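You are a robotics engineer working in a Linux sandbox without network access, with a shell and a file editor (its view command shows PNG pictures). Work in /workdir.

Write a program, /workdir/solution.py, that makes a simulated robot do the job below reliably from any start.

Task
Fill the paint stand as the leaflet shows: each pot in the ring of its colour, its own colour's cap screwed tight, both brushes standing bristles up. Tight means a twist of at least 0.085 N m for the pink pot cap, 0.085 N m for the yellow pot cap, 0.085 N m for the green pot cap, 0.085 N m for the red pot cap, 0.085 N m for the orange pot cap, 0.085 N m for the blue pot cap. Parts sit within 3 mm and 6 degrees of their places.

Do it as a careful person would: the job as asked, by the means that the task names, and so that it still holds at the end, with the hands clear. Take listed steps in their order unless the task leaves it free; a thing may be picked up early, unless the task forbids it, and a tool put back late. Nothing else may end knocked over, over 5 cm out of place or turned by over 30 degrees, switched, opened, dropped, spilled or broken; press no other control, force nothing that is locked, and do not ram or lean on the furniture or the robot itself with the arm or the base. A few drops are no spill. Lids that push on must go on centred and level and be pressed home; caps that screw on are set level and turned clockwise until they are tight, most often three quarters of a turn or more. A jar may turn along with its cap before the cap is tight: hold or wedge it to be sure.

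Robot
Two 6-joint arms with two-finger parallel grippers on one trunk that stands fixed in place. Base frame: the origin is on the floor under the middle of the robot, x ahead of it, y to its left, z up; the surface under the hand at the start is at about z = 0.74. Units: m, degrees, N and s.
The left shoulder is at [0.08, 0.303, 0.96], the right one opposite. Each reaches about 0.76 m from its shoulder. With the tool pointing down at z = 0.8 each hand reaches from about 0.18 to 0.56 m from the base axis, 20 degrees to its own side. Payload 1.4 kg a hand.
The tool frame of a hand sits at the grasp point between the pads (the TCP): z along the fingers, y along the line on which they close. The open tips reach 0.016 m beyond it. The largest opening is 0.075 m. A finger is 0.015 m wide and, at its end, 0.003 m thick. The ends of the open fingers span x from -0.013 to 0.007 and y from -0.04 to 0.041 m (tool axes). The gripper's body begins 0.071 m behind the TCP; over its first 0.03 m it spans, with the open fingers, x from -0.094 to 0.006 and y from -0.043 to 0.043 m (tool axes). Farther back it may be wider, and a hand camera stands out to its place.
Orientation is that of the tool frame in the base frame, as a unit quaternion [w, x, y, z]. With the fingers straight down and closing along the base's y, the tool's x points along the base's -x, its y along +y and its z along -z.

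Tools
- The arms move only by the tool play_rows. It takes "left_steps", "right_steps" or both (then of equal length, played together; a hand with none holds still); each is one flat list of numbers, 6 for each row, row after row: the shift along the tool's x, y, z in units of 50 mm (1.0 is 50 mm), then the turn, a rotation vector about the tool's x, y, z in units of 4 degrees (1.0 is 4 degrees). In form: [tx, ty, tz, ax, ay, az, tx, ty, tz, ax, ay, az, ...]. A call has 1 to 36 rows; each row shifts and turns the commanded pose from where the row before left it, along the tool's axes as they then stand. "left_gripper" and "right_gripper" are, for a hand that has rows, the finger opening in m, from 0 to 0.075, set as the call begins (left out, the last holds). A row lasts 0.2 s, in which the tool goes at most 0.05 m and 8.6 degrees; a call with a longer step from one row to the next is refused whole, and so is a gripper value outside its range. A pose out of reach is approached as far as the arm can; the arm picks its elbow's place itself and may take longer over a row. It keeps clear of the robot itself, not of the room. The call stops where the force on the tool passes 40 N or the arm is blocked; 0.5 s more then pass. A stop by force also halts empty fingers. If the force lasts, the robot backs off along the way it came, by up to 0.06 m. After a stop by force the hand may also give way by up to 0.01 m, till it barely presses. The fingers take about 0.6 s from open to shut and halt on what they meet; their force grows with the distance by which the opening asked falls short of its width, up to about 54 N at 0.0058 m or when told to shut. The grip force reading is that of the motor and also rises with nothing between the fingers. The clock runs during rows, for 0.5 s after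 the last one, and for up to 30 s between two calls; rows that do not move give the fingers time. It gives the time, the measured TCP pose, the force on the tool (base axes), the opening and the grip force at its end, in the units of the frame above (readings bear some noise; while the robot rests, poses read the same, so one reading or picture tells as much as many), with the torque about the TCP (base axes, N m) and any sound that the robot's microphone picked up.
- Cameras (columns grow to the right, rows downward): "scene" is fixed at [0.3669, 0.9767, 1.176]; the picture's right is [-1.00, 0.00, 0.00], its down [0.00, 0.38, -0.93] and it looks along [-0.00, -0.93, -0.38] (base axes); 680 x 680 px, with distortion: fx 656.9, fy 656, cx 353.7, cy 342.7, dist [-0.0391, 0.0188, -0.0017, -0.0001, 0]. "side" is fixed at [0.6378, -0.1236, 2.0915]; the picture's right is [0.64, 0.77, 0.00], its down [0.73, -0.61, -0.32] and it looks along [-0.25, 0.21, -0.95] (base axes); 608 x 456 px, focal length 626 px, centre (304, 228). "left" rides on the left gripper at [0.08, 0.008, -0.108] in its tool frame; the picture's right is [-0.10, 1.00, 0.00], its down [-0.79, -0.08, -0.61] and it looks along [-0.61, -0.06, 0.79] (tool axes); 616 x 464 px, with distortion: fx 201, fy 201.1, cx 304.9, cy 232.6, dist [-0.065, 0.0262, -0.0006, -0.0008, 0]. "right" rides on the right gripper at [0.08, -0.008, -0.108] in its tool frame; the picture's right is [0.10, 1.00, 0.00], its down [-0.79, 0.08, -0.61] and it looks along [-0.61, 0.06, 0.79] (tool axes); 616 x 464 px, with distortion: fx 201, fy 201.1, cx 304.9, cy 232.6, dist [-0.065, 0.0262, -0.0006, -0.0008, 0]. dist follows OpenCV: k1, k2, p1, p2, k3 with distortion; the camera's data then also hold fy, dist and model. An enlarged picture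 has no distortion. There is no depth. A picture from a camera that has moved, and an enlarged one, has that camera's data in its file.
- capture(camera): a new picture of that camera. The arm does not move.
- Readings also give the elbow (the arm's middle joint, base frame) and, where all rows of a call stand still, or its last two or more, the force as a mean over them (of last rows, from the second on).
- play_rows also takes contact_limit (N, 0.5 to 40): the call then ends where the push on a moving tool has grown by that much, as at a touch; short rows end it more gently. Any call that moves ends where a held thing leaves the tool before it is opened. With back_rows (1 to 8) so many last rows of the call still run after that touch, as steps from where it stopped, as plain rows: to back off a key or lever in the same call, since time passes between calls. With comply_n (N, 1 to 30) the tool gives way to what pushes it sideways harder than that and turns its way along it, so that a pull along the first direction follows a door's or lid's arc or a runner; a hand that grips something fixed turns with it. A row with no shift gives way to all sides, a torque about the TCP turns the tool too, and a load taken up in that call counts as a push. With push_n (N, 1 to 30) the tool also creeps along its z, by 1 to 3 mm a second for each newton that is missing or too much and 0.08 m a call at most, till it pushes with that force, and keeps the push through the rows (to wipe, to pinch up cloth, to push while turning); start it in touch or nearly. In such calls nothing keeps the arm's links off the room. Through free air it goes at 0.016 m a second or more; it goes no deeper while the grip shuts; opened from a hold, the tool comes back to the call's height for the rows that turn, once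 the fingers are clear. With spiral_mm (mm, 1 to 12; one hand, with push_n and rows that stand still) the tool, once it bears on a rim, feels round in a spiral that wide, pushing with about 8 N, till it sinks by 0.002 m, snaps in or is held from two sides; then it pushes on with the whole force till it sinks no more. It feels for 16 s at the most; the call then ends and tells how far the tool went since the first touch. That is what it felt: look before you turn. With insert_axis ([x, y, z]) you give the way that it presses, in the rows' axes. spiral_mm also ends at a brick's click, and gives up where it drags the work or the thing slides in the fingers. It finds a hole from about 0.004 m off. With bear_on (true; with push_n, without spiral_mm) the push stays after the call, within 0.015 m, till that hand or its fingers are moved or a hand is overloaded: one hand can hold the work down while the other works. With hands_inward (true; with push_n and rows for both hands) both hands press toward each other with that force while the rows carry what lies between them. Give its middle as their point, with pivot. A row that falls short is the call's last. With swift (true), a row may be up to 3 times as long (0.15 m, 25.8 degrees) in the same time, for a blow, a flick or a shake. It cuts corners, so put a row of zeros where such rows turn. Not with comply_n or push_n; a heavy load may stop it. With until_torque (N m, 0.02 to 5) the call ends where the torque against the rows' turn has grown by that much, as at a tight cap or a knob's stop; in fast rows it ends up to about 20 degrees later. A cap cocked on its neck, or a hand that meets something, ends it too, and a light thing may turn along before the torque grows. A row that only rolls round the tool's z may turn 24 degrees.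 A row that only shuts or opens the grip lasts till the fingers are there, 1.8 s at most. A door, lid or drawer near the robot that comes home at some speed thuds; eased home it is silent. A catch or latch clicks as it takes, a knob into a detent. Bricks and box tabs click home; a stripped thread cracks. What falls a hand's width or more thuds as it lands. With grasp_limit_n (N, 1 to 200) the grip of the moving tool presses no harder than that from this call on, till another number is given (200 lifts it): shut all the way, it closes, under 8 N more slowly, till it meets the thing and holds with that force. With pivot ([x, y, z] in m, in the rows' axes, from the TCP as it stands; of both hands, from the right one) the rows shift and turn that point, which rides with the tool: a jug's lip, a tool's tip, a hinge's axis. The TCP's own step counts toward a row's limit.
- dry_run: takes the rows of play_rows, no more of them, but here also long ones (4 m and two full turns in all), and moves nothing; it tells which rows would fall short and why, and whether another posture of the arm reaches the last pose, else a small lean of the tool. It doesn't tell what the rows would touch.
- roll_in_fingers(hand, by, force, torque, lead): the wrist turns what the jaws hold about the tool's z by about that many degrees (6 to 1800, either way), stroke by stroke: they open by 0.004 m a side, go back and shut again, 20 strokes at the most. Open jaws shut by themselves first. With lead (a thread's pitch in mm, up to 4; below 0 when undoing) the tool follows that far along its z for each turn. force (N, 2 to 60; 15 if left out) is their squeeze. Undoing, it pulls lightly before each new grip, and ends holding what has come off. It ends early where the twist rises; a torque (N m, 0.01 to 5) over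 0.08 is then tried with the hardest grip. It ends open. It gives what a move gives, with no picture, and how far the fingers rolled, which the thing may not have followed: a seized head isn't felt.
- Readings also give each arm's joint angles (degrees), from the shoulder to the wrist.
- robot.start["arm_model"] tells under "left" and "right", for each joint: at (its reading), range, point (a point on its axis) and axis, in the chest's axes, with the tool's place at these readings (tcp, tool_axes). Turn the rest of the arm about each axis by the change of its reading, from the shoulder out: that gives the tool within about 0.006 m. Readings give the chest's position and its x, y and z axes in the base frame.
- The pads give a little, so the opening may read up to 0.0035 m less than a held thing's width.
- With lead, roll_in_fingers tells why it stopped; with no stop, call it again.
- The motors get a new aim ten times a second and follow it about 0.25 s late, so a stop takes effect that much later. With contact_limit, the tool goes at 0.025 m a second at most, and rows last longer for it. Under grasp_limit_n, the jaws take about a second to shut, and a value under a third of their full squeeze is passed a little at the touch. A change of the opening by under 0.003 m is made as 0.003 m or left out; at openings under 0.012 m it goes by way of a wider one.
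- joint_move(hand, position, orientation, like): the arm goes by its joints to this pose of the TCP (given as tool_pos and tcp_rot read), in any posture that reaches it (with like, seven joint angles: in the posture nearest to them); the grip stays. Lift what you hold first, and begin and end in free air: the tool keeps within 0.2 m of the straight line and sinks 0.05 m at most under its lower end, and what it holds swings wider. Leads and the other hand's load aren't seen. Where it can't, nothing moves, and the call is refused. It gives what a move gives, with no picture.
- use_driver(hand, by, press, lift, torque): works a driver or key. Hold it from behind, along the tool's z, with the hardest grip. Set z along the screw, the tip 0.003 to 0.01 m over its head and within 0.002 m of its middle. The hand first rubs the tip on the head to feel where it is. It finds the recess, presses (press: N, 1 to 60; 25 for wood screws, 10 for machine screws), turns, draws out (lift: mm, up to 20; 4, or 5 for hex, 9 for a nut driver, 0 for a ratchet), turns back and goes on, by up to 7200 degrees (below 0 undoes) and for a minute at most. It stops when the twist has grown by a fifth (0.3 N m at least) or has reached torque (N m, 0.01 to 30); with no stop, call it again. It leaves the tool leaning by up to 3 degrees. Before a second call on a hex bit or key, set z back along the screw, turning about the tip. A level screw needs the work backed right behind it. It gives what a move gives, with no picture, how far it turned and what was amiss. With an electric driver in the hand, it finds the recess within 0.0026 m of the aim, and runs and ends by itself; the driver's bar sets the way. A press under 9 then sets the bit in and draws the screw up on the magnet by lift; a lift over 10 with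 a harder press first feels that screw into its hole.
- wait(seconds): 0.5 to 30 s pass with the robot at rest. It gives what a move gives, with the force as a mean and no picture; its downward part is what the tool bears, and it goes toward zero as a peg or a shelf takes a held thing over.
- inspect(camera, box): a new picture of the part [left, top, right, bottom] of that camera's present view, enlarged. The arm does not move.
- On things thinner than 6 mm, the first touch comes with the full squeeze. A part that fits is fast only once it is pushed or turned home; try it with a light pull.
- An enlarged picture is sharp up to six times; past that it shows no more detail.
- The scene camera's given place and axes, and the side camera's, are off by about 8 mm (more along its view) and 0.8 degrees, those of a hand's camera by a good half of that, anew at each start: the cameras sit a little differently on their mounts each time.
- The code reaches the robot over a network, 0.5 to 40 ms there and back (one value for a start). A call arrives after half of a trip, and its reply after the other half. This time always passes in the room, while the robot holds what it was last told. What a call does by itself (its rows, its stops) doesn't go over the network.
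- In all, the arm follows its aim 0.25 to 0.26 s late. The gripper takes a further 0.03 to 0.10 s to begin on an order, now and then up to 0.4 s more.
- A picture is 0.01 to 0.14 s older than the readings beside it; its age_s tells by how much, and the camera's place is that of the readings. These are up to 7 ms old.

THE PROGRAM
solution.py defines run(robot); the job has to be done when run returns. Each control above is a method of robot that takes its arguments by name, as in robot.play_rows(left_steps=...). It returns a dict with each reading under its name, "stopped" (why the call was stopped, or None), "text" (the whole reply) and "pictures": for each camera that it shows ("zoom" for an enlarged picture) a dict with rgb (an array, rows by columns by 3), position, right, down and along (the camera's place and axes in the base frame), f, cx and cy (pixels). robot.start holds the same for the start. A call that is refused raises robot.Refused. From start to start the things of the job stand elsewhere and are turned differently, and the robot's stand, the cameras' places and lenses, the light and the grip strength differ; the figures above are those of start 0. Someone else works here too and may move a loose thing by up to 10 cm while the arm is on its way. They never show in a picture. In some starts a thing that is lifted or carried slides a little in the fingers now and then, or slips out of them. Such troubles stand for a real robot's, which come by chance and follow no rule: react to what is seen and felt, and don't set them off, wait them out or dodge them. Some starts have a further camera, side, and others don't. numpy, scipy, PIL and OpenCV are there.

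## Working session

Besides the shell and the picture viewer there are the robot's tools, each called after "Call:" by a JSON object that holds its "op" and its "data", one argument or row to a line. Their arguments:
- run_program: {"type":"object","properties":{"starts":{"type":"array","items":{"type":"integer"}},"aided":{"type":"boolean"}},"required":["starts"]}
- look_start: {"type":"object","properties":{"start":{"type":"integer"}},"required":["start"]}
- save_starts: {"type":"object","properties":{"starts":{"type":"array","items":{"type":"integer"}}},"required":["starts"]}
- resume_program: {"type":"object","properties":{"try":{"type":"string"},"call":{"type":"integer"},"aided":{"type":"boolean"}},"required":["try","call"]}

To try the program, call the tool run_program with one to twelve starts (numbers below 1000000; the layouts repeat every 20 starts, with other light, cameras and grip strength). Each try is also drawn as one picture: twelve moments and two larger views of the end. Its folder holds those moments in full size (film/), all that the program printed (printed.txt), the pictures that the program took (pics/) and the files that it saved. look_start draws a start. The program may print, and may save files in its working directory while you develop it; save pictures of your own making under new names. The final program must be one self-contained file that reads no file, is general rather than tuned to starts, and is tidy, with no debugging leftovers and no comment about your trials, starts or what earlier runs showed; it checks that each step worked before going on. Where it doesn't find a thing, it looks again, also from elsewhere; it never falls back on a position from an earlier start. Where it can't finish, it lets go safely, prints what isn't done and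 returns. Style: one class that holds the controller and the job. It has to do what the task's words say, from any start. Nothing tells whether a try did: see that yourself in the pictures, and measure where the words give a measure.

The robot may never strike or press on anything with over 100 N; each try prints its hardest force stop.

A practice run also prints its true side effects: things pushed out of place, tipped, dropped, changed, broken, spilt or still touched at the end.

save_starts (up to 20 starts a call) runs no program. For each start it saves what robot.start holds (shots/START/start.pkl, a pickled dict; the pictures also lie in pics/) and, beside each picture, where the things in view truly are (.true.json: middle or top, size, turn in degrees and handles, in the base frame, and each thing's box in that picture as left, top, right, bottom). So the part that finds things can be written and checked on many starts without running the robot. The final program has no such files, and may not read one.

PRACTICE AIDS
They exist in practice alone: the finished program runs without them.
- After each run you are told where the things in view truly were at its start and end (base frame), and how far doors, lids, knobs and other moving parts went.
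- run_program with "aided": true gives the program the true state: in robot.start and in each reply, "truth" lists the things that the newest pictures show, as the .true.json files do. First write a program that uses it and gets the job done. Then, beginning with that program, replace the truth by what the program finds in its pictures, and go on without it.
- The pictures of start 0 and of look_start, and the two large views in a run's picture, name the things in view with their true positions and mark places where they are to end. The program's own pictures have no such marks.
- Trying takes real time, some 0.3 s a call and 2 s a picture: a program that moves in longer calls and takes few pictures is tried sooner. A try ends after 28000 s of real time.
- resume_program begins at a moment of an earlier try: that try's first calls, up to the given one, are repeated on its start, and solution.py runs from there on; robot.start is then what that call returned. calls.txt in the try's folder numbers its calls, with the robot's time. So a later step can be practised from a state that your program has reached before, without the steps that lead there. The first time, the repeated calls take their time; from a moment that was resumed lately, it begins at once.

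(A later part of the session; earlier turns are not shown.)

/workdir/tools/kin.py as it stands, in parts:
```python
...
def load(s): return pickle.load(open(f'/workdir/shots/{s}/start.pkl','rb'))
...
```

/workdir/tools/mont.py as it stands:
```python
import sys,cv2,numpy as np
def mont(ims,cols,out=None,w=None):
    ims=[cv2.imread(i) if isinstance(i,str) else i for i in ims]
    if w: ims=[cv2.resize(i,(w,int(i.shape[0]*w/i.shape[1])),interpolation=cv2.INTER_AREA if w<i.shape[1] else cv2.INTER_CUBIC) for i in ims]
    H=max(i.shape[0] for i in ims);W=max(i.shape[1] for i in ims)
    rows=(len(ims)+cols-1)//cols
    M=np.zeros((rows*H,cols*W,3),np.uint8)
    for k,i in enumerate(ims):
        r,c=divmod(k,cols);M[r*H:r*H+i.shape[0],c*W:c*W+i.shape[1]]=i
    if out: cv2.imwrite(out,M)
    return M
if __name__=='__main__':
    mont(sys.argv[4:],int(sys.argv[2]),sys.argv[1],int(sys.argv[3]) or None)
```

```bash
cd /workdir; f=runs/003_start0/printed.txt; sed -n 1,2p $f; grep -n "^\['" $f | head -2; grep " err " $f | sed 's/None \[\]//; s/left //' | cut -c1-175 | head -38; grep -v " err " $f | sed -n 20,30p | cut -c1-300; ls runs/003_start0/pics/*.png; cd runs/003_start0/pics; python3 /workdir/tools/mont.py /workdir/v/a.png 3 0 $(ls *.png | grep -v ^000 | grep -v scene | head -9)
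```

```text
/workdir/runs/003_start0 True
0.60s t=0.8 left [0.2991 0.3427 1.0201] err [ 0.1 -0.2  0. ] [0. 0. 0.] [-0.7, -0.5, -0.2] [0.05, -0.02, -0.02] [-8.2, 3.7, 0.0, 91.7, 84.7, 90.3, -8.8] None []
25:['stopped', 'text', 'time', 'left_tool_pos', 'left_tcp_rot', 'left_contact_force', 'left_mean force', 'left_torque', 'left_width', 'left_finger_force', 'left_joint angles', 'left_elbow', 'right_tool_pos', 'right_tcp_rot', 'right_contact_force', 'right_mean force', 'right_torque', 'right_width', 'right_finger_force', 'right_joint angles', 'right_elbow', "left joints allow a turn about the tool's z of", 'chest position', 'chest axes', 'truth', 'pictures']
0.60s t=0.8 [0.2991 0.3427 1.0201] err [ 0.1 -0.2  0. ] [0. 0. 0.] [-0.7, -0.5, -0.2] [0.05, -0.02, -0.02] [-8.2, 3.7, 0.0, 91.7, 84.7, 90.3, -8.8] 
0.52s t=1.5 [0.2991 0.3427 1.0201] err [ 0.1 -0.2  0. ] [0. 0. 0.] [0.8, -0.6, -0.7] [0.01, 0.03, -0.01] [-8.2, 3.7, 0.0, 91.7, 84.7, 90.3, -8.8] 
0.45s t=2.3 [0.2991 0.3427 1.0201] err [ 0.1 -0.2  0. ] [0. 0. 0.] [0.0, 0.9, 0.6] [0.02, 0.0, -0.01] [-8.2, 3.7, 0.0, 91.7, 84.7, 90.3, -8.8] 
1.18s t=4.0 [0.33 0.4  0.88] err [ 0.8 -1.2  2.9] [ 0.4584 -0.5729  0.1146] [-0.3, -1.5, 1.2] [0.04, 0.0, 0.03] [-17.3, 15.7, 0.0, 109.0, 54.5, 90.3, -17.2] 
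0.49s t=4.8 [0.33 0.4  0.88] err [-0.1 -1.2  2.2] [ 0.3438 -0.4584  0.1146] [1.5, -1.1, 1.1] [0.06, 0.02, 0.06] [-17.3, 15.7, 0.0, 109.2, 54.5, 90.3, -17.2] 
0.44s t=5.5 [0.33 0.4  0.88] err [-0.1 -1.2  2.2] [ 0.3438 -0.3438  0.1146] [0.6, -0.7, 2.2] [0.04, 0.0, 0.08] [-17.3, 15.7, 0.0, 109.2, 54.5, 90.3, -17.2] 
0.65s t=6.3 [0.331 0.4   0.88 ] err [-1.5 -1.7  0.9] [ 0.3438 -0.1146  0.1146] [-2.1, -1.8, 0.6] [0.01, 0.01, 0.04] [-17.3, 16.0, 0.0, 109.2, 54.5, 90.3, -17.2] 
0.57s t=7.0 [0.332 0.4   0.88 ] err [-1.8 -1.2  0.5] [0.3438 0.     0.1146] [-3.6, -1.8, 0.0] [0.01, -0.01, 0.0] [-17.3, 16.3, 0.0, 109.0, 54.6, 90.3, -17.2] 
0.53s t=7.8 [0.333 0.4   0.88 ] err [-2.  -1.6  0.5] [0.3438 0.     0.1146] [-5.4, -1.3, -0.2] [0.06, -0.02, 0.0] [-17.2, 16.5, 0.0, 108.8, 54.6, 90.3, -17.2] 
0.51s t=8.5 [0.334 0.4   0.88 ] err [-2.  -0.9  0.3] [ 0.3438 -0.1146  0.1146] [-3.6, -1.7, 0.0] [0.04, -0.02, -0.01] [-17.3, 16.7, 0.0, 108.5, 54.6, 90.3, -17.2] 
0.51s t=9.3 [0.333 0.4   0.88 ] err [-1.  -0.8  0.4] [ 0.3438 -0.1146  0.1146] [-3.1, -0.6, -0.1] [0.03, -0.02, 0.03] [-17.3, 16.7, 0.0, 108.5, 54.6, 90.3, -17.2] 
0.53s t=10.0 [0.332 0.4   0.88 ] err [ 0.1 -0.6  0.4] [ 0.3438 -0.1146  0.1146] [-0.8, -0.4, 0.2] [0.02, 0.01, 0.03] [-17.3, 16.6, 0.0, 108.5, 54.6, 90.3, -17.3] 
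0.51s t=10.8 [0.331 0.4   0.88 ] err [ 1.  -0.4  0.4] [ 0.3438 -0.1146  0.1146] [-0.8, -0.7, 0.3] [0.04, 0.0, 0.04] [-17.4, 16.7, 0.0, 108.5, 54.6, 90.3, -17.3] 
0.78s t=11.5 [0.33 0.4  0.88] err [ 1.9 -0.1  0.8] [ 0.3438 -0.2292  0.1146] [2.2, 0.7, 1.7] [0.0, 0.01, 0.04] [-17.4, 16.6, 0.0, 108.5, 54.6, 90.3, -17.3] 
0.46s t=12.2 [0.329 0.4   0.88 ] err [ 1.1 -0.4 -0.4] [0.2292 0.1146 0.1146] [2.2, -0.2, 0.4] [0.01, 0.02, 0.03] [-17.5, 16.6, 0.0, 108.8, 54.6, 90.3, -17.4] 
0.47s t=13.0 [0.328 0.4   0.88 ] err [ 0.9 -0.8 -1.1] [0.2292 0.3438 0.1146] [2.9, 0.3, 0.8] [0.02, 0.03, 0.03] [-17.5, 16.6, 0.0, 109.1, 54.6, 90.3, -17.4] 
0.46s t=13.7 [0.328 0.401 0.88 ] err [ 0.7 -1.3 -1.2] [0.2292 0.4584 0.1146] [2.5, -0.8, 0.5] [0.02, 0.05, 0.05] [-17.6, 16.6, 0.0, 109.1, 54.6, 90.3, -17.5] 
0.45s t=14.5 [0.328 0.402 0.88 ] err [ 0.3 -1.1 -1.1] [0.2292 0.4584 0.2292] [1.2, -0.4, 0.0] [0.0, -0.01, 0.02] [-17.8, 16.6, 0.0, 109.1, 54.6, 90.3, -17.6] 
0.44s t=15.2 [0.328 0.403 0.88 ] err [ 0.4 -2.1 -1.1] [0.2292 0.4584 0.2292] [3.1, 0.3, 0.1] [0.03, 0.03, 0.0] [-17.8, 16.6, 0.0, 109.1, 54.6, 90.3, -17.6] 
0.44s t=16.0 [0.328 0.404 0.88 ] err [-0.3 -1.2 -1. ] [0.2292 0.4584 0.1146] [-0.2, -0.8, -0.9] [0.07, 0.05, 0.04] [-18.1, 16.6, 0.0, 109.0, 54.6, 90.3, -18.0] 
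0.72s t=16.7 [0.328 0.403 0.88 ] err [-0.2 -0.7 -1. ] [0.2292 0.4584 0.1146] [1.0, 0.4, -0.5] [0.04, 0.02, 0.0] [-18.0, 16.6, 0.0, 109.1, 54.6, 90.3, -17.9] 
0.42s t=17.4 [0.328 0.402 0.88 ] err [ 0.   0.2 -1.2] [0.2292 0.4584 0.1146] [2.9, 0.3, 0.1] [0.01, 0.02, 0.0] [-18.0, 16.6, 0.0, 109.1, 54.6, 90.3, -17.9] 
0.44s t=18.2 [0.328 0.401 0.88 ] err [ 0.1  0.7 -1.2] [0.2292 0.4584 0.    ] [2.8, 1.6, -0.6] [0.04, 0.01, -0.03] [-17.9, 16.6, 0.0, 109.1, 54.6, 90.3, -17.9] 
0.46s t=18.9 [0.328 0.4   0.88 ] err [ 0.2  1.4 -1.2] [ 0.2292  0.4584 -0.1146] [2.2, 1.5, -0.9] [0.02, 0.06, -0.06] [-17.8, 16.6, 0.0, 109.1, 54.6, 90.3, -17.9] 
0.44s t=19.7 [0.328 0.399 0.88 ] err [ 0.2  2.4 -1.2] [ 0.2292  0.4584 -0.1146] [2.7, 1.7, 0.0] [0.03, 0.01, -0.02] [-17.8, 16.6, 0.0, 109.1, 54.6, 90.3, -17.9] 
0.47s t=20.4 [0.328 0.398 0.88 ] err [ 0.   2.4 -1.2] [0.2292 0.4584 0.    ] [2.8, 1.8, 0.4] [0.04, 0.0, -0.03] [-17.7, 16.6, 0.0, 109.1, 54.6, 90.3, -17.7] 
0.47s t=21.2 [0.328 0.398 0.881] err [ 0.   1.9 -2. ] [0.1146 0.4584 0.    ] [2.7, 2.5, -1.3] [0.03, 0.01, -0.05] [-17.6, 16.5, 0.0, 109.1, 54.7, 90.3, -17.6] 
0.76s t=21.9 [0.328 0.398 0.882] err [ 0.   1.8 -2.9] [0.1146 0.573  0.    ] [1.5, 1.7, -0.9] [0.04, -0.06, -0.05] [-17.6, 16.5, 0.0, 109.1, 54.8, 90.3, -17.6] 
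0.48s t=22.7 [0.328 0.398 0.883] err [ 0.   1.8 -3.9] [0.1146 0.573  0.    ] [2.5, 1.7, -0.3] [0.06, -0.01, -0.04] [-17.6, 16.5, 0.0, 109.1, 54.8, 90.3, -17.6] 
0.49s t=23.4 [0.328 0.398 0.884] err [-1.3  1.1 -3.8] [0.     0.6875 0.    ] [0.8, 2.2, -0.5] [0.04, -0.01, -0.06] [-17.6, 16.4, 0.0, 109.1, 55.2, 90.3, -17.6] 
0.48s t=24.1 [0.328 0.398 0.883] err [-1.   1.2 -2.9] [0.1146 0.573  0.    ] [1.1, 1.2, -0.9] [0.03, 0.03, -0.05] [-17.6, 16.4, 0.0, 109.1, 55.1, 90.3, -17.6] 
0.49s t=24.9 [0.328 0.398 0.882] err [-0.6  1.6 -2.3] [0.1146 0.3438 0.    ] [3.7, 1.9, 0.6] [-0.01, 0.02, -0.06] [-17.6, 16.4, 0.0, 109.1, 54.9, 90.3, -17.6] 
0.48s t=25.6 [0.328 0.398 0.881] err [-0.7  1.5 -1.3] [0.1146 0.4584 0.    ] [2.4, 1.3, -0.4] [0.03, 0.02, -0.03] [-17.6, 16.4, 0.0, 109.1, 54.9, 90.3, -17.6] 
0.48s t=26.4 [0.328 0.398 0.88 ] err [ 0.1  1.7 -0.7] [0.2292 0.3438 0.    ] [3.8, 1.4, 0.7] [0.05, 0.06, -0.02] [-17.6, 16.4, 0.0, 109.3, 54.6, 90.3, -17.6] 
0.73s t=27.1 [0.328 0.398 0.879] err [-0.3  1.4 -0.7] [0.2292 0.3438 0.    ] [1.9, 1.4, 0.8] [-0.02, 0.0, -0.04] [-17.6, 16.4, 0.0, 109.5, 54.4, 90.3, -17.6] 
0.46s t=27.9 [0.328 0.398 0.878] err [-0.4  1.4 -0.7] [0.2292 0.3438 0.    ] [2.4, 1.2, 2.3] [0.01, 0.04, -0.03] [-17.6, 16.4, 0.0, 109.7, 54.1, 90.3, -17.6] 
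1.47s t=30.2 [0.36 0.14 0.86] err [-1.   1.1  1.6] [-0.2455 -0.073  -0.1487] [-4.6, 4.4, -0.3] [-0.05, -0.02, -0.07] [27.0, 28.5, 0.0, 96.2, 55.1, 89.8, 6.9] 
0.72s t=31.4 [0.36 0.14 0.86] err [0.5 0.4 1.4] [-0.2853 -0.2987 -0.0359] [0.4, 0.6, 0.4] [-0.01, 0.04, -0.04] [27.0, 28.6, 0.0, 96.0, 55.0, 89.9, 7.0] 
right_elbow: [0.1433, -0.2111, 1.2041]
left joints allow a turn about the tool's z of: [110.0, -130.0]
chest position: [-0.0001, -0.0001, 0.9601]
chest axes: [[1.0, 0.0, 0.0], [0.0, 1.0, 0.0], [0.0, 0.0, 1.0]]
['stopped', 'text', 'time', 'left_tool_pos', 'left_tcp_rot', 'left_contact_force', 'left_mean force', 'left_torque', 'left_width', 'left_finger_force', 'left_joint angles', 'left_elbow', 'right_tool_pos', 'right_tcp_rot', 'right_contact_force', 'right_mean force', 'right_torque', 'right_width', 'rig
0.8810980319976807 taken ['stopped', 'text', 'taken', 'truth', 'pictures']
time: 33.2
left_tool_pos: [0.3599, 0.1409, 0.8616]
left_tcp_rot: [0.001, 0.174, 0.985, -0.003]
left_contact_force: [-0.9, 1.2, 1.0]
left_mean force: [-2.02, 1.06, 0.42]
runs/003_start0/pics/000_left.png
runs/003_start0/pics/000_right.png
runs/003_start0/pics/000_scene.png
runs/003_start0/pics/000_side.png
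runs/003_start0/pics/008_left.png
runs/003_start0/pics/044_left.png
runs/003_start0/pics/045_zoom.png
runs/003_start0/pics/049_zoom.png
runs/003_start0/pics/051_zoom.png
runs/003_start0/pics/052_scene.png
runs/003_start0/pics/055_right.png
runs/003_start0/pics/056_zoom.png
```

View /workdir/v/a.png

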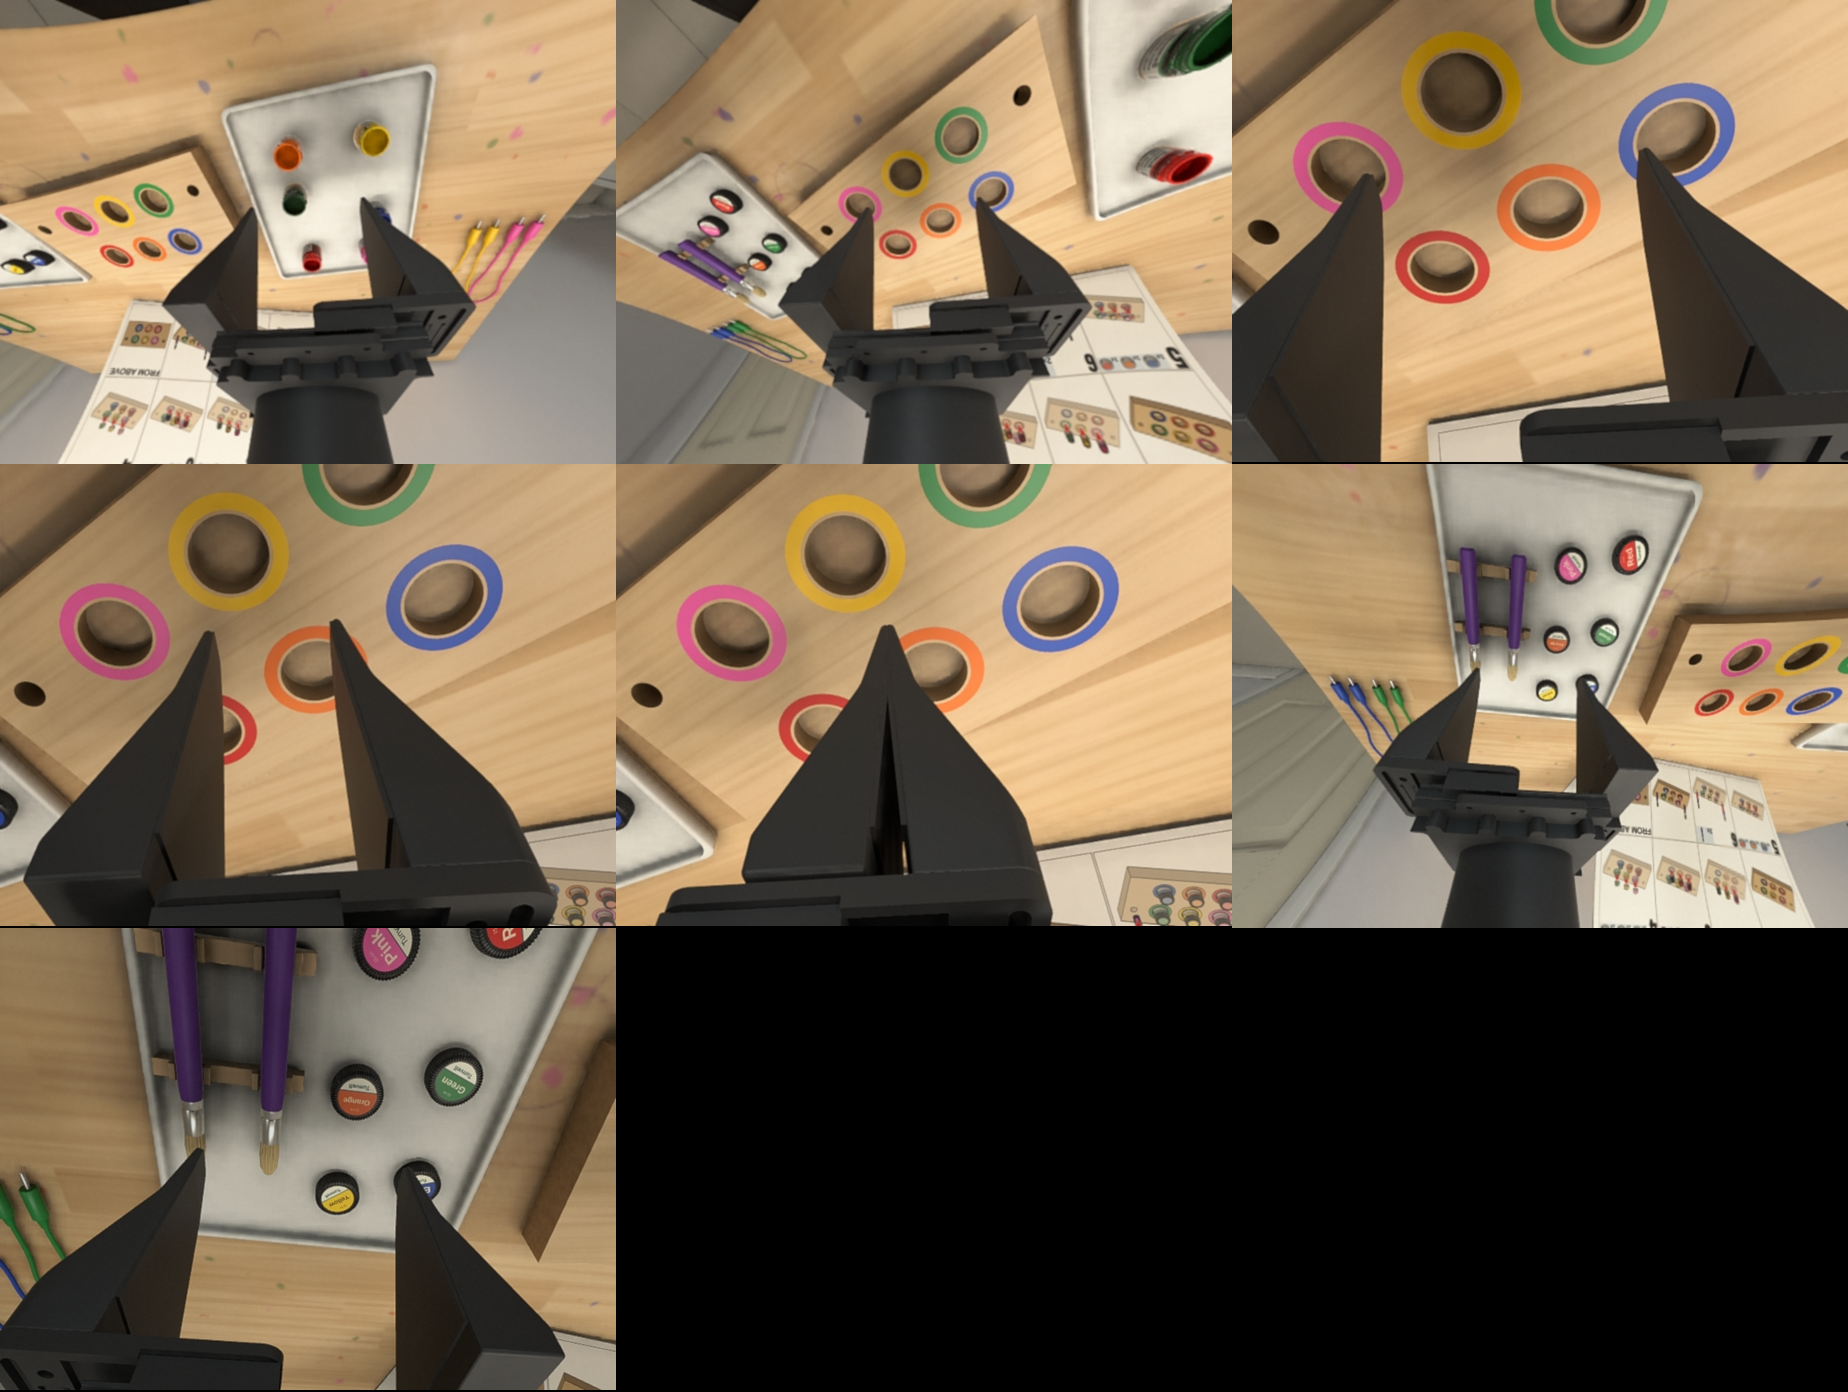

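```bash
cd /workdir
cat > tools/lib0.py <<'E'
import numpy as np, cv2, time, os, pickle
from scipy.spatial.transform import Rotation as Rot
np.set_printoptions(precision=4,suppress=True,linewidth=170)
def rx(a): c,s=np.cos(a),np.sin(a); return np.array([[1,0,0],[0,c,-s],[0,s,c]])
def ry(a): c,s=np.cos(a),np.sin(a); return np.array([[c,0,s],[0,1,0],[-s,0,c]])
def rz(a): c,s=np.cos(a),np.sin(a); return np.array([[c,-s,0],[s,c,0],[0,0,1]])
def rvec(R): return Rot.from_matrix(R).as_rotvec()
def rmat(v): return Rot.from_rotvec(v).as_matrix()
R0=np.diag([-1.,1,-1]); D=np.pi/180
def pose(r,h):
    q=r[h+'_tcp_rot']; return np.array(r[h+'_tool_pos']),Rot.from_quat([*q[1:],q[0]]).as_matrix()
def tool(head,tilt): return rz(head*D)@ry(-tilt*D)@R0
BASE={'left':np.array([.06,.3,.96]),'right':np.array([.06,-.3,.96])}
L1=.264;L2=np.hypot(.245,.06);A2=np.arctan2(.06,.245);L3=.074;TC=np.array([-.044,0,-.1663])
LIM=np.array([[-148,148],[-88,118],[2,175],[-88,88],[-88,88],[-118,118]])*D
def fk(h,q,full=False):
    A=rz(q[0]);p2=BASE[h]+A@[.02,0,0];A2_=A@ry(q[1]);p3=p2+A2_@[0,0,L1];A3=A@ry(q[1]+q[2]-np.pi/2);p4=p3+A3@[.245,0,.06]
    A4=A@ry(q[1]+q[2]+q[3]-np.pi);w=p4-A4[:,2]*L3;A5=A4@rx(q[4]);M=A5@rz(q[5]);p=w+M@TC
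    if full:
        ax=np.array([[0,0,1],A[:,1],A[:,1],A[:,1],A4[:,0],A5[:,2]]);P=np.array([BASE[h],p2,p3,p4,w,w])
        return p,M@R0,np.vstack([np.cross(ax,p-P).T,ax.T])
    return p,M@R0
def ik(h,p,R):
    M=R@R0;w=p-M@TC-BASE[h];a=np.arctan2(w[1],w[0]);N=rz(-a)@M
    b=np.arctan2(N[0,2],N[2,2]);s5=-np.arcsin(N[1,2]);s6=np.arctan2(N[1,0],N[1,1])
    r=np.hypot(w[0],w[1])+L3*np.sin(b)-.02;z=w[2]+L3*np.cos(b);d=np.hypot(r,z)
    c=(d*d-L1*L1-L2*L2)/(2*L1*L2)
    if abs(c)>1: return None
    e=np.arccos(c);q2=np.arctan2(r,z)-np.arctan2(L2*np.sin(e),L1+L2*c);q3=e+A2
    return np.array([a,q2,q3,b+np.pi-q2-q3,s5,s6])
def ok(q,m=0): return q is not None and (q>LIM[:,0]+m).all() and (q<LIM[:,1]-m).all()
def qread(r,h):
    j=np.array(r[h+'_joint angles'])[[0,1,3,4,5,6]];j[4]-=90
    return j*D*([-1,1,1,1,1,1] if h=='left' else [1,1,1,1,-1,-1])
class Bot:
    def __init__(s,robot):
        s.r=robot;s.last=robot.start;s.cmd={h:pose(robot.start,h) for h in BASE};s.log=[];s.pics=[]
    def play(s,h,poses,**k):
        for i in range(0,len(poses),36):
            out=[];p,R=s.cmd[h]
            for p1,R1 in poses[i:i+36]:
                out+=[float(x) for x in np.r_[R.T@(p1-p)/.05,rvec(R.T@R1)/D/4]];p,R=p1,R1
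            s.last=r=s.r.play_rows(**{h+'_steps':out},**k);s.cmd[h]=(p,R)
            s.log.append((h,p,R,{a:b for a,b in r.items() if a not in('pictures',)}))
            if r['stopped']: print('STOP',r['stopped'])
        return r
    def go(s,h,p1,R1,v=.03,w=6,still=0,**k):
        p0,Ra=s.cmd[h];p1=np.array(p1,float);rv=rvec(Ra.T@R1)
        n=int(max(1,np.ceil(np.linalg.norm(p1-p0)/v),np.ceil(np.linalg.norm(rv)/D/w)))
        return s.play(h,[(p0+(p1-p0)*i/n,Ra@rmat(rv*i/n)) for i in range(1,n+1)]+[(p1,R1)]*still,**k)
    def pic(s,cam,box=None,tag=None):
        r=s.r.capture(camera=cam) if box is None else s.r.inspect(camera=cam,box=[int(b) for b in box])
        p=list(r['pictures'].values())[0];s.truth=r.get('truth')
        s.pics.append(dict(cam=cam,box=box,tag=tag,pic=p,last={a:b for a,b in s.last.items() if a!='pictures'},cmd=dict(s.cmd),truth=s.truth));return p
    def save(s): pickle.dump((s.log,s.pics),open('log.pkl','wb'))
def thing(T,n): return [t for t in T if t['name']==n][0]
E
cat > solution.py <<'E'
import sys; sys.path.insert(0,'/workdir/tools')
from lib0 import *
def run(robot):
    b=Bot(robot); st=thing(robot.start['truth'],'paint stand'); c=np.array(st['centre'])
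    rng=np.random.default_rng(1)
    b.go('left',[.3,.42,.97],tool(0,0)); b.go('right',[.3,-.42,.97],tool(0,0))
    for h in ('left','right'):
        az=np.degrees(np.arctan2(*(c-BASE[h])[1::-1])); n=0
        while n<14:
            hd=az+rng.uniform(-70,70); t=rng.uniform(-10,40); R=tool(hd,t)@rz(0)@rx(rng.uniform(-8,8)*D)
            p=np.r_[c[:2]+rng.uniform(-.05,.05,2)-.03*np.array([np.cos(hd*D),np.sin(hd*D)]),rng.uniform(.85,.92)]
            if not ok(ik(h,p,R),.1) or ik(h,p,R)[2]<.6: continue
            b.go(h,b.cmd[h][0]*[1,1,0]+[0,0,.93],b.cmd[h][1]); b.go(h,p*[1,1,0]+[0,0,.93],R); b.go(h,p,R,still=2); b.pic(h,[125,20,485,291],'cal'); n+=1
        b.pic(h,None,'full'); b.pic(h,[200,100,420,266],'z2')
        for w in (.075,.05,.025,0):
            b.go(h,p,R,still=5,**{h+'_gripper':w}); b.pic(h,[235,150,385,263],'tips')
        b.go(h,p,R,still=1,**{h+'_gripper':.075})
        for p,R in (([.36,BASE[h][1]*.7,.88],tool(0,0)),([.58,BASE[h][1]*.5,.88],tool(-np.sign(BASE[h][1])*15,30))):
            b.go(h,p,R,still=3); q=ik(h,np.array(p),R)
            for sg,n in ((1,10),(-1,16),(1,10)):
                for i in range(n):
                    q=q+sg*.15*D*np.array([1,1,-1,1,1,1]); b.play(h,[fk(h,q)]*3)
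        b.go(h,[.3,np.sign(BASE[h][1])*.42,.97],tool(0,0))
    b.save()
E
```

```text
(no output)
```

Call:
{"op": "run_program", "data": {
  "starts": [0,11],
  "aided": true
}}

```text
start 0: the program ran to its end; ended at 342 s after 286 calls; force stops 0; side effects: none; picture: runs/004_start0/film.png
truly, at the start (base frame, m): paint stand middle [0.387, 0.136, 0.757], turned 97.0 degrees; pink paint pot middle [0.472, 0.471, 0.763], turned -38.0 degrees; yellow paint pot middle [0.312, 0.465, 0.763], turned -138.0 degrees; green paint pot middle [0.373, 0.372, 0.763], turned 10.0 degrees; red paint pot middle [0.476, 0.381, 0.763], turned -13.0 degrees; orange paint pot middle [0.316, 0.375, 0.763], turned -113.0 degrees; blue paint pot middle [0.413, 0.476, 0.763], turned -74.0 degrees; chubby brush middle [0.356, -0.199, 0.762], turned -92.0 degrees; chubby brush middle [0.355, -0.245, 0.762], turned -92.0 degrees; pink pot cap middle [0.294, -0.148, 0.751], turned -132.0 degrees; yellow pot cap middle [0.446, -0.153, 0.751], turned -52.0 degrees; green pot cap middle [0.356, -0.096, 0.751], turned -112.0 degrees; red pot cap middle [0.28, -0.094, 0.751], turned -152.0 degrees; orange pot cap middle [0.37, -0.15, 0.751], turned -92.0 degrees; blue pot cap middle [0.432, -0.098, 0.751], turned -72.0 degrees; cap tray middle [0.361, -0.164, 0.75], turned -92.0 degrees
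truly, at the end (base frame, m): paint stand middle [0.387, 0.136, 0.757], turned 97.0 degrees; pink paint pot middle [0.472, 0.471, 0.763], turned -38.0 degrees; yellow paint pot middle [0.312, 0.465, 0.763], turned -138.0 degrees; green paint pot middle [0.373, 0.372, 0.763], turned 10.0 degrees; red paint pot middle [0.476, 0.381, 0.763], turned -13.0 degrees; orange paint pot middle [0.316, 0.375, 0.763], turned -113.0 degrees; blue paint pot middle [0.413, 0.476, 0.763], turned -74.0 degrees; chubby brush middle [0.356, -0.199, 0.762], turned -92.0 degrees; chubby brush middle [0.355, -0.245, 0.762], turned -92.0 degrees; pink pot cap middle [0.294, -0.148, 0.751], turned -132.0 degrees; yellow pot cap middle [0.446, -0.153, 0.751], turned -52.0 degrees; green pot cap middle [0.356, -0.096, 0.751], turned -112.0 degrees; red pot cap middle [0.28, -0.094, 0.751], turned -152.0 degrees; orange pot cap middle [0.37, -0.15, 0.751], turned -92.0 degrees; blue pot cap middle [0.432, -0.098, 0.751], turned -72.0 degrees; pot tray middle [0.394, 0.423, 0.747], turned -88.0 degrees

start 11: the program ran to its end; ended at 338 s after 286 calls; force stops 0; side effects: none; picture: runs/004_start11/film.png
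truly, at the start (base frame, m): paint stand middle [0.48, 0.017, 0.757], turned 161.0 degrees; pink paint pot middle [0.553, 0.371, 0.763], turned -36.0 degrees; yellow paint pot middle [0.394, 0.359, 0.763], turned -136.0 degrees; green paint pot middle [0.48, 0.275, 0.763], turned -61.0 degrees; red paint pot middle [0.56, 0.281, 0.763], turned -11.0 degrees; orange paint pot middle [0.401, 0.269, 0.763], turned -111.0 degrees; blue paint pot middle [0.473, 0.365, 0.763], turned -86.0 degrees; chubby brush middle [0.485, -0.304, 0.762], turned -85.0 degrees; chubby brush middle [0.489, -0.35, 0.762], turned -85.0 degrees; pink pot cap middle [0.417, -0.262, 0.751], turned -125.0 degrees; yellow pot cap middle [0.568, -0.247, 0.751], turned -45.0 degrees; green pot cap middle [0.471, -0.202, 0.751], turned -105.0 degrees; red pot cap middle [0.396, -0.209, 0.751], turned -145.0 degrees; orange pot cap middle [0.492, -0.254, 0.751], turned -85.0 degrees; blue pot cap middle [0.547, -0.195, 0.751], turned -65.0 degrees; cap tray middle [0.486, -0.269, 0.75], turned -85.0 degrees
truly, at the end (base frame, m): paint stand middle [0.48, 0.017, 0.757], turned 161.0 degrees; pink paint pot middle [0.553, 0.371, 0.763], turned -36.0 degrees; yellow paint pot middle [0.394, 0.359, 0.763], turned -136.0 degrees; green paint pot middle [0.48, 0.275, 0.763], turned -61.0 degrees; red paint pot middle [0.56, 0.281, 0.763], turned -11.0 degrees; orange paint pot middle [0.401, 0.269, 0.763], turned -111.0 degrees; blue paint pot middle [0.473, 0.365, 0.763], turned -86.0 degrees; chubby brush middle [0.485, -0.304, 0.762], turned -85.0 degrees; chubby brush middle [0.489, -0.35, 0.762], turned -85.0 degrees; pink pot cap middle [0.417, -0.262, 0.751], turned -125.0 degrees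; yellow pot cap middle [0.568, -0.247, 0.751], turned -45.0 degrees; green pot cap middle [0.471, -0.202, 0.751], turned -105.0 degrees; red pot cap middle [0.396, -0.209, 0.751], turned -145.0 degrees; orange pot cap middle [0.492, -0.254, 0.751], turned -85.0 degrees; blue pot cap middle [0.547, -0.195, 0.751], turned -65.0 degrees; pot tray middle [0.477, 0.32, 0.747], turned -86.0 degrees
```

```bash
cd /workdir; cat > /tmp/a.py <<'E'
import sys; sys.path.insert(0,'/workdir/tools')
from lib0 import *
np.set_printoptions(precision=2,suppress=True,linewidth=170)
for run in ('004_start0','004_start11'):
    log,pics=pickle.load(open(f'/workdir/runs/{run}/log.pkl','rb'))
    E=np.array([ (ik(h,*pose(r,h))-qread(r,h))/D for h,p,R,r in log]); print('ik-read',E.mean(0),E.std(0))
    for h in ('left','right'):
        L=[l for l in log if l[0]==h]
        lag=np.array([(ik(h,p,R)-ik(h,*pose(r,h)))/D for _,p,R,r in L]); 
        tau=np.array([fk(h,ik(h,*pose(r,h)),1)[2].T@np.r_[r.get(h+'_mean force',r[h+'_contact_force']),r[h+'_torque']] for _,p,R,r in L])
        print(run,h,'K fit',np.array([-np.polyfit(lag[:,j]*D,tau[:,j],1)[0] for j in range(6)]),'corr',np.array([np.corrcoef(lag[:,j],tau[:,j])[0,1] for j in range(6)]))
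        sg=np.array([1,1,-1,1,1,1])
        for a in (len(L)-74,len(L)-37):
            x=lag[a:a+36]*sg
            print('  up',x[6:10].mean(0),'dn',x[20:26].mean(0),'up',x[33:36].mean(0),'sd',x[20:26].std(0))
        if run=='004_start0' and h=='left': print(x)
E
python3 /tmp/a.py
```

```text
ik-read [-0.01  0.   -0.    0.01  0.   -0.  ] [0.04 0.1  0.2  0.13 0.06 0.06]
004_start0 left K fit [42.21 -2.94 83.8  -2.73  6.01  3.21] corr [-0.62  0.05 -0.49  0.02 -0.33 -0.22]
  up [ 0.28  0.38  0.2  -0.15  0.5   0.26] dn [-0.07 -0.71 -0.24 -0.34 -0.43 -0.39] up [ 0.37  0.51  0.4  -0.05  0.32  0.03] sd [0.08 0.15 0.17 0.17 0.11 0.08]
  up [ 0.4   0.49  0.02 -0.2   0.25  0.25] dn [-0.18 -0.85  0.02  0.04 -0.37 -0.41] up [ 0.26  0.41 -0.01 -0.27  0.25  0.27] sd [0.06 0.13 0.29 0.21 0.06 0.13]
[[-0.1   0.45  0.04 -0.25 -0.22 -0.22]
 [ 0.01  0.47  0.05 -0.26 -0.17 -0.13]
 [ 0.05  0.57  0.18 -0.08  0.   -0.01]
 [ 0.14  0.71  0.32  0.07  0.12 -0.02]
 [ 0.24  0.58  0.22  0.07 -0.08  0.02]
 [ 0.22  0.85  0.63  0.49  0.23  0.19]
 [ 0.37  0.37 -0.14 -0.36  0.25  0.34]
 [ 0.34  0.51 -0.07 -0.3   0.37  0.2 ]
 [ 0.45  0.48  0.04 -0.15  0.28  0.22]
 [ 0.46  0.59  0.23  0.02  0.08  0.23]
 [ 0.32  0.43  0.07 -0.14 -0.07  0.07]
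 [ 0.2   0.33  0.02 -0.23 -0.13 -0.14]
 [ 0.11  0.12  0.21  0.04 -0.14 -0.15]
 [ 0.1   0.04  0.12 -0.11 -0.44 -0.27]
 [-0.1  -0.15 -0.09 -0.33 -0.08 -0.38]
 [-0.11 -0.35 -0.1  -0.07 -0.32 -0.16]
 [-0.08 -0.47 -0.25 -0.25 -0.53 -0.36]
 [-0.07 -0.58  0.01  0.1  -0.44 -0.26]
 [-0.23 -0.75 -0.07  0.   -0.18 -0.26]
 [-0.16 -0.87 -0.24 -0.2  -0.41 -0.49]
 [-0.26 -1.05 -0.44 -0.35 -0.28 -0.41]
 [-0.15 -0.85 -0.09  0.02 -0.43 -0.56]
 [-0.21 -0.98 -0.2  -0.06 -0.35 -0.62]
 [-0.17 -0.69  0.32  0.14 -0.43 -0.25]
 [-0.06 -0.83  0.15  0.11 -0.42 -0.33]
 [-0.22 -0.72  0.4   0.35 -0.32 -0.31]
 [-0.1  -0.57  0.57  0.4  -0.14 -0.14]
 [-0.02 -0.5   0.47  0.12 -0.06 -0.03]
 [ 0.05 -0.37  0.15 -0.04  0.12  0.21]
 [ 0.14 -0.13  0.46  0.28  0.14  0.33]
 [ 0.16 -0.01 -0.05 -0.32  0.48  0.55]
 [ 0.32  0.14  0.09 -0.18  0.4   0.28]
 [ 0.38  0.29  0.24  0.05  0.16  0.28]
 [ 0.28  0.3  -0.12 -0.41  0.37  0.28]
 [ 0.2   0.36 -0.12 -0.38  0.16  0.16]
 [ 0.31  0.58  0.21 -0.03  0.2   0.38]]Traceback (most recent call last):
  File "/tmp/a.py", line 9, in <module>
    lag=np.array([(ik(h,p,R)-ik(h,*pose(r,h)))/D for _,p,R,r in L]);
                   ~~~~~~~~~^~~~~~~~~~~~~~~~~
TypeError: unsupported operand type(s) for -: 'NoneType' and 'float'
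```

```bash
cd /workdir; cat >> tools/lib0.py <<'E'
def qest(r,h):
    q0=qread(r,h);p,R=pose(r,h);pp,RR,J=fk(h,q0,True)
    w=np.r_[[1/.00015]*3,[1/(.06*D)]*3]
    A=np.vstack([J*w[:,None],np.eye(6)/(.035*D)]);b=np.r_[np.r_[p-pp,rvec(R@RR.T)]*w,np.zeros(6)]
    return q0+np.linalg.lstsq(A,b,rcond=None)[0]
E
cat > /tmp/a.py <<'E'
import sys; sys.path.insert(0,'/workdir/tools')
from lib0 import *
np.set_printoptions(precision=2,suppress=True,linewidth=170)
for run in ('004_start0','004_start11'):
    log,pics=pickle.load(open(f'/workdir/runs/{run}/log.pkl','rb'))
    for h in ('left','right'):
        L=[l for l in log if l[0]==h]
        E=np.array([ np.r_[(fk(h,qread(r,h))[0]-pose(r,h)[0])*1e3,rvec(fk(h,qread(r,h))[1]@pose(r,h)[1].T)/D] for _,p,R,r in L]); print('fk-read',E.mean(0),E.std(0))
        lag=np.array([(ik(h,p,R)-qest(r,h))/D for _,p,R,r in L]); 
        tau=np.array([fk(h,qest(r,h),1)[2].T@np.r_[r.get(h+'_mean force',r[h+'_contact_force']),r[h+'_torque']] for _,p,R,r in L])
        print(run,h,'K fit',np.array([-np.polyfit(lag[:,j]*D,tau[:,j],1)[0] for j in range(6)]),'corr',np.array([np.corrcoef(lag[:,j],tau[:,j])[0,1] for j in range(6)]))
        sg=np.array([1,1,-1,1,1,1])
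        for a in (len(L)-74,len(L)-37):
            x=lag[a:a+36]*sg
            print('  up',x[6:10].mean(0),'dn',x[20:26].mean(0),'up',x[33:36].mean(0),'sd',x[20:26].std(0))
        if run=='004_start0' and h=='left':
            a=len(L)-74
            for i in range(a-1,a+36):
                r=L[i][3]; print((ik(h,L[i][1],L[i][2])-qest(L[a-1][3],h))/D*sg,(qest(r,h)-qest(L[a-1][3],h))/D*sg,tau[i]*sg)
E
python3 /tmp/a.py
```

```text
fk-read [ 0.05  0.   -0.01 -0.01 -0.01  0.  ] [0.2  0.22 0.23 0.06 0.06 0.06]
004_start0 left K fit [ 42.38  -3.52  91.32 -10.4    5.78   3.26] corr [-0.63  0.06 -0.53  0.06 -0.32 -0.22]
  up [ 0.27  0.39  0.2  -0.15  0.51  0.28] dn [-0.07 -0.66 -0.18 -0.27 -0.43 -0.38] up [ 0.35  0.54  0.44 -0.01  0.35  0.09] sd [0.07 0.16 0.19 0.19 0.1  0.08]
  up [ 0.4   0.51  0.07 -0.14  0.23  0.25] dn [-0.19 -0.86  0.02  0.04 -0.34 -0.38] up [ 0.28  0.37 -0.08 -0.32  0.21  0.25] sd [0.05 0.1  0.22 0.15 0.06 0.11]
[ 0.34  0.57  0.31 -0.11 -0.22 -0.23] [ 0.  0. -0.  0.  0.  0.] [-0.34  0.32 -1.34  0.94 -0.14  0.  ]
[ 0.49  0.72  0.46  0.04 -0.07 -0.08] [0.2  0.19 0.   0.01 0.08 0.01] [-0.31  0.28 -1.08  0.79 -0.1   0.  ]
[0.64 0.87 0.61 0.19 0.08 0.07] [0.31 0.39 0.21 0.01 0.09 0.01] [-0.35  0.59 -1.68  1.09 -0.18 -0.  ]
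[0.79 1.02 0.76 0.34 0.23 0.22] [0.58 0.47 0.25 0.19 0.06 0.  ] [-0.27  0.51 -1.47  0.93 -0.09 -0.03]
[0.94 1.17 0.91 0.49 0.38 0.37] [0.68 0.8  0.91 0.7  0.17 0.18] [-0.28  0.13 -0.62  0.46 -0.13 -0.02]
[1.09 1.32 1.06 0.64 0.53 0.52] [0.8  1.06 1.15 1.09 0.27 0.21] [-0.2   0.31 -1.27  0.93 -0.15 -0.05]
[1.24 1.47 1.21 0.79 0.68 0.67] [0.98 1.08 1.15 1.06 0.48 0.51] [-0.29  0.06 -0.43  0.38 -0.21 -0.03]
[1.39 1.62 1.36 0.94 0.83 0.82] [0.99 1.08 1.15 1.06 0.48 0.51] [-0.2   0.15 -0.73  0.58 -0.11 -0.03]
[1.54 1.77 1.51 1.09 0.98 0.97] [1.28 1.5  1.44 1.36 0.47 0.73] [-0.28  0.31 -1.14  0.82 -0.13 -0.06]
[1.69 1.92 1.66 1.24 1.13 1.12] [1.48 1.49 1.41 1.31 0.56 0.7 ] [-0.19  0.05 -0.59  0.56 -0.14 -0.  ]
[1.84 2.07 1.81 1.39 1.28 1.27] [1.6  1.77 1.53 1.52 0.67 1.12] [-0.22  0.32 -1.12  0.79 -0.12 -0.03]
[1.69 1.92 1.66 1.24 1.13 1.12] [1.61 1.79 1.59 1.54 0.67 1.11] [-0.13  0.33 -1.12  0.78 -0.09 -0.01]
[1.54 1.77 1.51 1.09 0.98 0.97] [1.5  1.78 1.61 1.51 0.75 1.11] [-0.09 -0.09  0.02  0.08 -0.08  0.01]
[1.39 1.62 1.36 0.94 0.83 0.82] [1.3  1.75 1.64 1.19 0.74 1.03] [ 0.09 -0.14  0.72 -0.53  0.01  0.04]
[1.24 1.47 1.21 0.79 0.68 0.67] [1.25 1.76 1.62 1.21 0.72 1.02] [ 0.22  0.02  0.27 -0.23  0.07  0.01]
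[1.09 1.32 1.06 0.64 0.53 0.52] [1.28 1.77 1.6  1.13 0.49 0.8 ] [ 0.19 -0.17  0.43 -0.24  0.11 -0.01]
[0.94 1.17 0.91 0.49 0.38 0.37] [1.21 1.68 1.1  0.61 0.49 0.43] [ 0.28 -0.32  1.31 -0.95  0.14  0.09]
[0.79 1.02 0.76 0.34 0.23 0.22] [1.02 1.69 1.11 0.6  0.51 0.49] [ 0.28 -0.29  1.21 -0.86  0.13  0.01]
[0.64 0.87 0.61 0.19 0.08 0.07] [0.8  1.61 0.93 0.47 0.47 0.21] [ 0.36 -0.31  1.41 -1.05  0.21  0.05]
[ 0.49  0.72  0.46  0.04 -0.07 -0.08] [0.5  1.59 0.84 0.47 0.5  0.2 ] [ 0.2  -0.27  1.14 -0.82  0.15  0.02]
[ 0.34  0.57  0.31 -0.11 -0.22 -0.23] [ 0.5   1.6   0.82  0.28 -0.01 -0.01] [ 0.09 -0.33  1.16 -0.82  0.03  0.09]
[ 0.19  0.42  0.16 -0.26 -0.37 -0.38] [ 0.31  0.84  0.04 -0.28  0.06  0.01] [ 0.25 -0.39  1.73 -1.24  0.13  0.05]
[ 0.04  0.27  0.01 -0.41 -0.52 -0.53] [ 0.03  0.81  0.02 -0.3  -0.01 -0.18] [ 0.17 -0.13  0.78 -0.6   0.12  0.07]
[-0.11  0.12 -0.14 -0.56 -0.67 -0.68] [-0.    0.79  0.04 -0.32 -0.42 -0.31] [ 0.09 -0.09  1.11 -0.92  0.07  0.08]
[-0.26 -0.03 -0.29 -0.71 -0.82 -0.83] [-0.12  0.78  0.04 -0.29 -0.44 -0.59] [ 0.32  0.06  0.32 -0.34  0.19  0.01]
[-0.41 -0.18 -0.44 -0.86 -0.97 -0.98] [-0.31  0.74  0.03 -0.3  -0.42 -0.5 ] [ 0.37  0.04  0.73 -0.69  0.16  0.04]
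[-0.56 -0.33 -0.59 -1.01 -1.12 -1.13] [-0.6   0.3  -0.37 -0.7  -0.71 -0.69] [ 0.14  0.34 -0.53  0.22  0.11  0.01]
[-0.41 -0.18 -0.44 -0.86 -0.97 -0.98] [-0.5   0.29 -0.38 -0.8  -0.73 -0.68] [-0.01 -0.17  0.85 -0.66  0.02  0.03]
[-0.26 -0.03 -0.29 -0.71 -0.82 -0.83] [-0.48  0.33 -0.16 -0.38 -0.71 -0.69] [-0.01  0.47 -1.14  0.68  0.05 -0.07]
[-0.11  0.12 -0.14 -0.56 -0.67 -0.68] [-0.32  0.35 -0.16 -0.39 -0.71 -0.73] [-0.07  0.36 -0.65  0.32 -0.04 -0.01]
[ 0.04  0.27  0.01 -0.41 -0.52 -0.53] [-0.21  0.35 -0.14 -0.29 -0.72 -0.63] [-0.27  0.51 -1.17  0.67 -0.11 -0.01]
[ 0.19  0.42  0.16 -0.26 -0.37 -0.38] [-0.21  0.3  -0.12 -0.27 -0.52 -0.57] [-0.23  0.35 -0.82  0.45 -0.07  0.  ]
[ 0.34  0.57  0.31 -0.11 -0.22 -0.23] [-0.04  0.37  0.01 -0.2  -0.34 -0.09] [-0.29  0.52 -1.17  0.67 -0.1  -0.03]
[ 0.49  0.72  0.46  0.04 -0.07 -0.08] [ 0.11  0.39  0.04 -0.22 -0.32 -0.1 ] [-0.2  -0.01 -0.3   0.3  -0.11  0.08]
[0.64 0.87 0.61 0.19 0.08 0.07] [ 0.27  0.46  0.33  0.4  -0.22 -0.01] [-0.31  0.28 -1.18  0.85 -0.16 -0.02]
[0.79 1.02 0.76 0.34 0.23 0.22] [ 0.42  0.49  0.32  0.31 -0.12  0.04] [-0.32  0.29 -0.71  0.46 -0.22  0.04]
[0.94 1.17 0.91 0.49 0.38 0.37] [ 0.6   0.49  0.31  0.32 -0.02  0.34] [-0.22  0.37 -0.93  0.57 -0.09 -0.  ]
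fk-read [-0.01  0.04  0.04  0.   -0.01  0.01] [0.23 0.23 0.3  0.06 0.06 0.07]Traceback (most recent call last):
  File "/tmp/a.py", line 9, in <module>
    lag=np.array([(ik(h,p,R)-qest(r,h))/D for _,p,R,r in L]);
                   ~~~~~~~~~^~~~~~~~~~
TypeError: unsupported operand type(s) for -: 'NoneType' and 'float'
```

```bash
cd /workdir; cat > tools/vis0.py <<'E'
from lib0 import *
from scipy.optimize import least_squares
class View:
    def __init__(s,p):
        s.rgb=p['rgb'];s.f=p['f'];s.fy=p.get('fy',p['f']);s.c=np.array([p['cx'],p['cy']]);s.dist=np.array(p.get('dist',np.zeros(5)))
        s.R=Rot.from_matrix(np.array([p['right'],p['down'],p['along']]).T).as_matrix();s.p=np.array(p['position']);s.im=s.rgb.astype(np.float32)
    def pix(s,X):
        z=np.maximum(X[...,2],1e-3);x=X[...,0]/z;y=X[...,1]/z;k1,k2,p1,p2,_=s.dist;r=x*x+y*y;g=1+k1*r+k2*r*r
        return np.stack([s.f*(x*g+2*p1*x*y+p2*(r+2*x*x)),s.fy*(y*g+p1*(r+2*y*y)+2*p2*x*y)],-1)+s.c
    def proj(s,X): return s.pix((X-s.p)@s.R)
    def at(s,uv):
        u=uv.astype(np.float32).reshape(-1,uv.shape[-2],2)
        return cv2.remap(s.im,u,None,cv2.INTER_LINEAR,borderValue=(0,0,0)).reshape(*uv.shape[:-1],3)
def chroma(c):
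    l=np.log(c+8.);return np.stack([l[...,0]-l[...,1],l[...,2]-l[...,1]],-1)
E
cat > /tmp/a.py <<'E'
import sys; sys.path.insert(0,'/workdir/tools')
from vis0 import *
from mont import mont
from kin import load,truth
np.set_printoptions(precision=2,suppress=True,linewidth=170)
log,pics=pickle.load(open(f'/workdir/runs/004_start0/log.pkl','rb'))
ims=[]
for P in pics[:6]+pics[20:26]:
    v=View(P['pic']);t=thing(P['truth'],'paint stand')
    u,w=np.meshgrid(np.arange(-170,170)*1e-3,np.arange(100,-100,-1)*1e-3)
    X=np.stack([u,w,0*u],-1)@rz(t['yaw']*D).T+[*t['centre'][:2],.774]
    ims.append(v.at(v.proj(X))[...,::-1].astype('u1'))
mont(ims,4,'/workdir/v/a.png')
ims=[P['pic']['rgb'][...,::-1] for P in pics if P['tag']=='tips']
mont(ims,4,'/workdir/v/b.png',340)
E
python3 /tmp/a.py; python3 tools/mont.py v/a.png 1 0 v/a.png v/b.png
```

```text
(no output)
```

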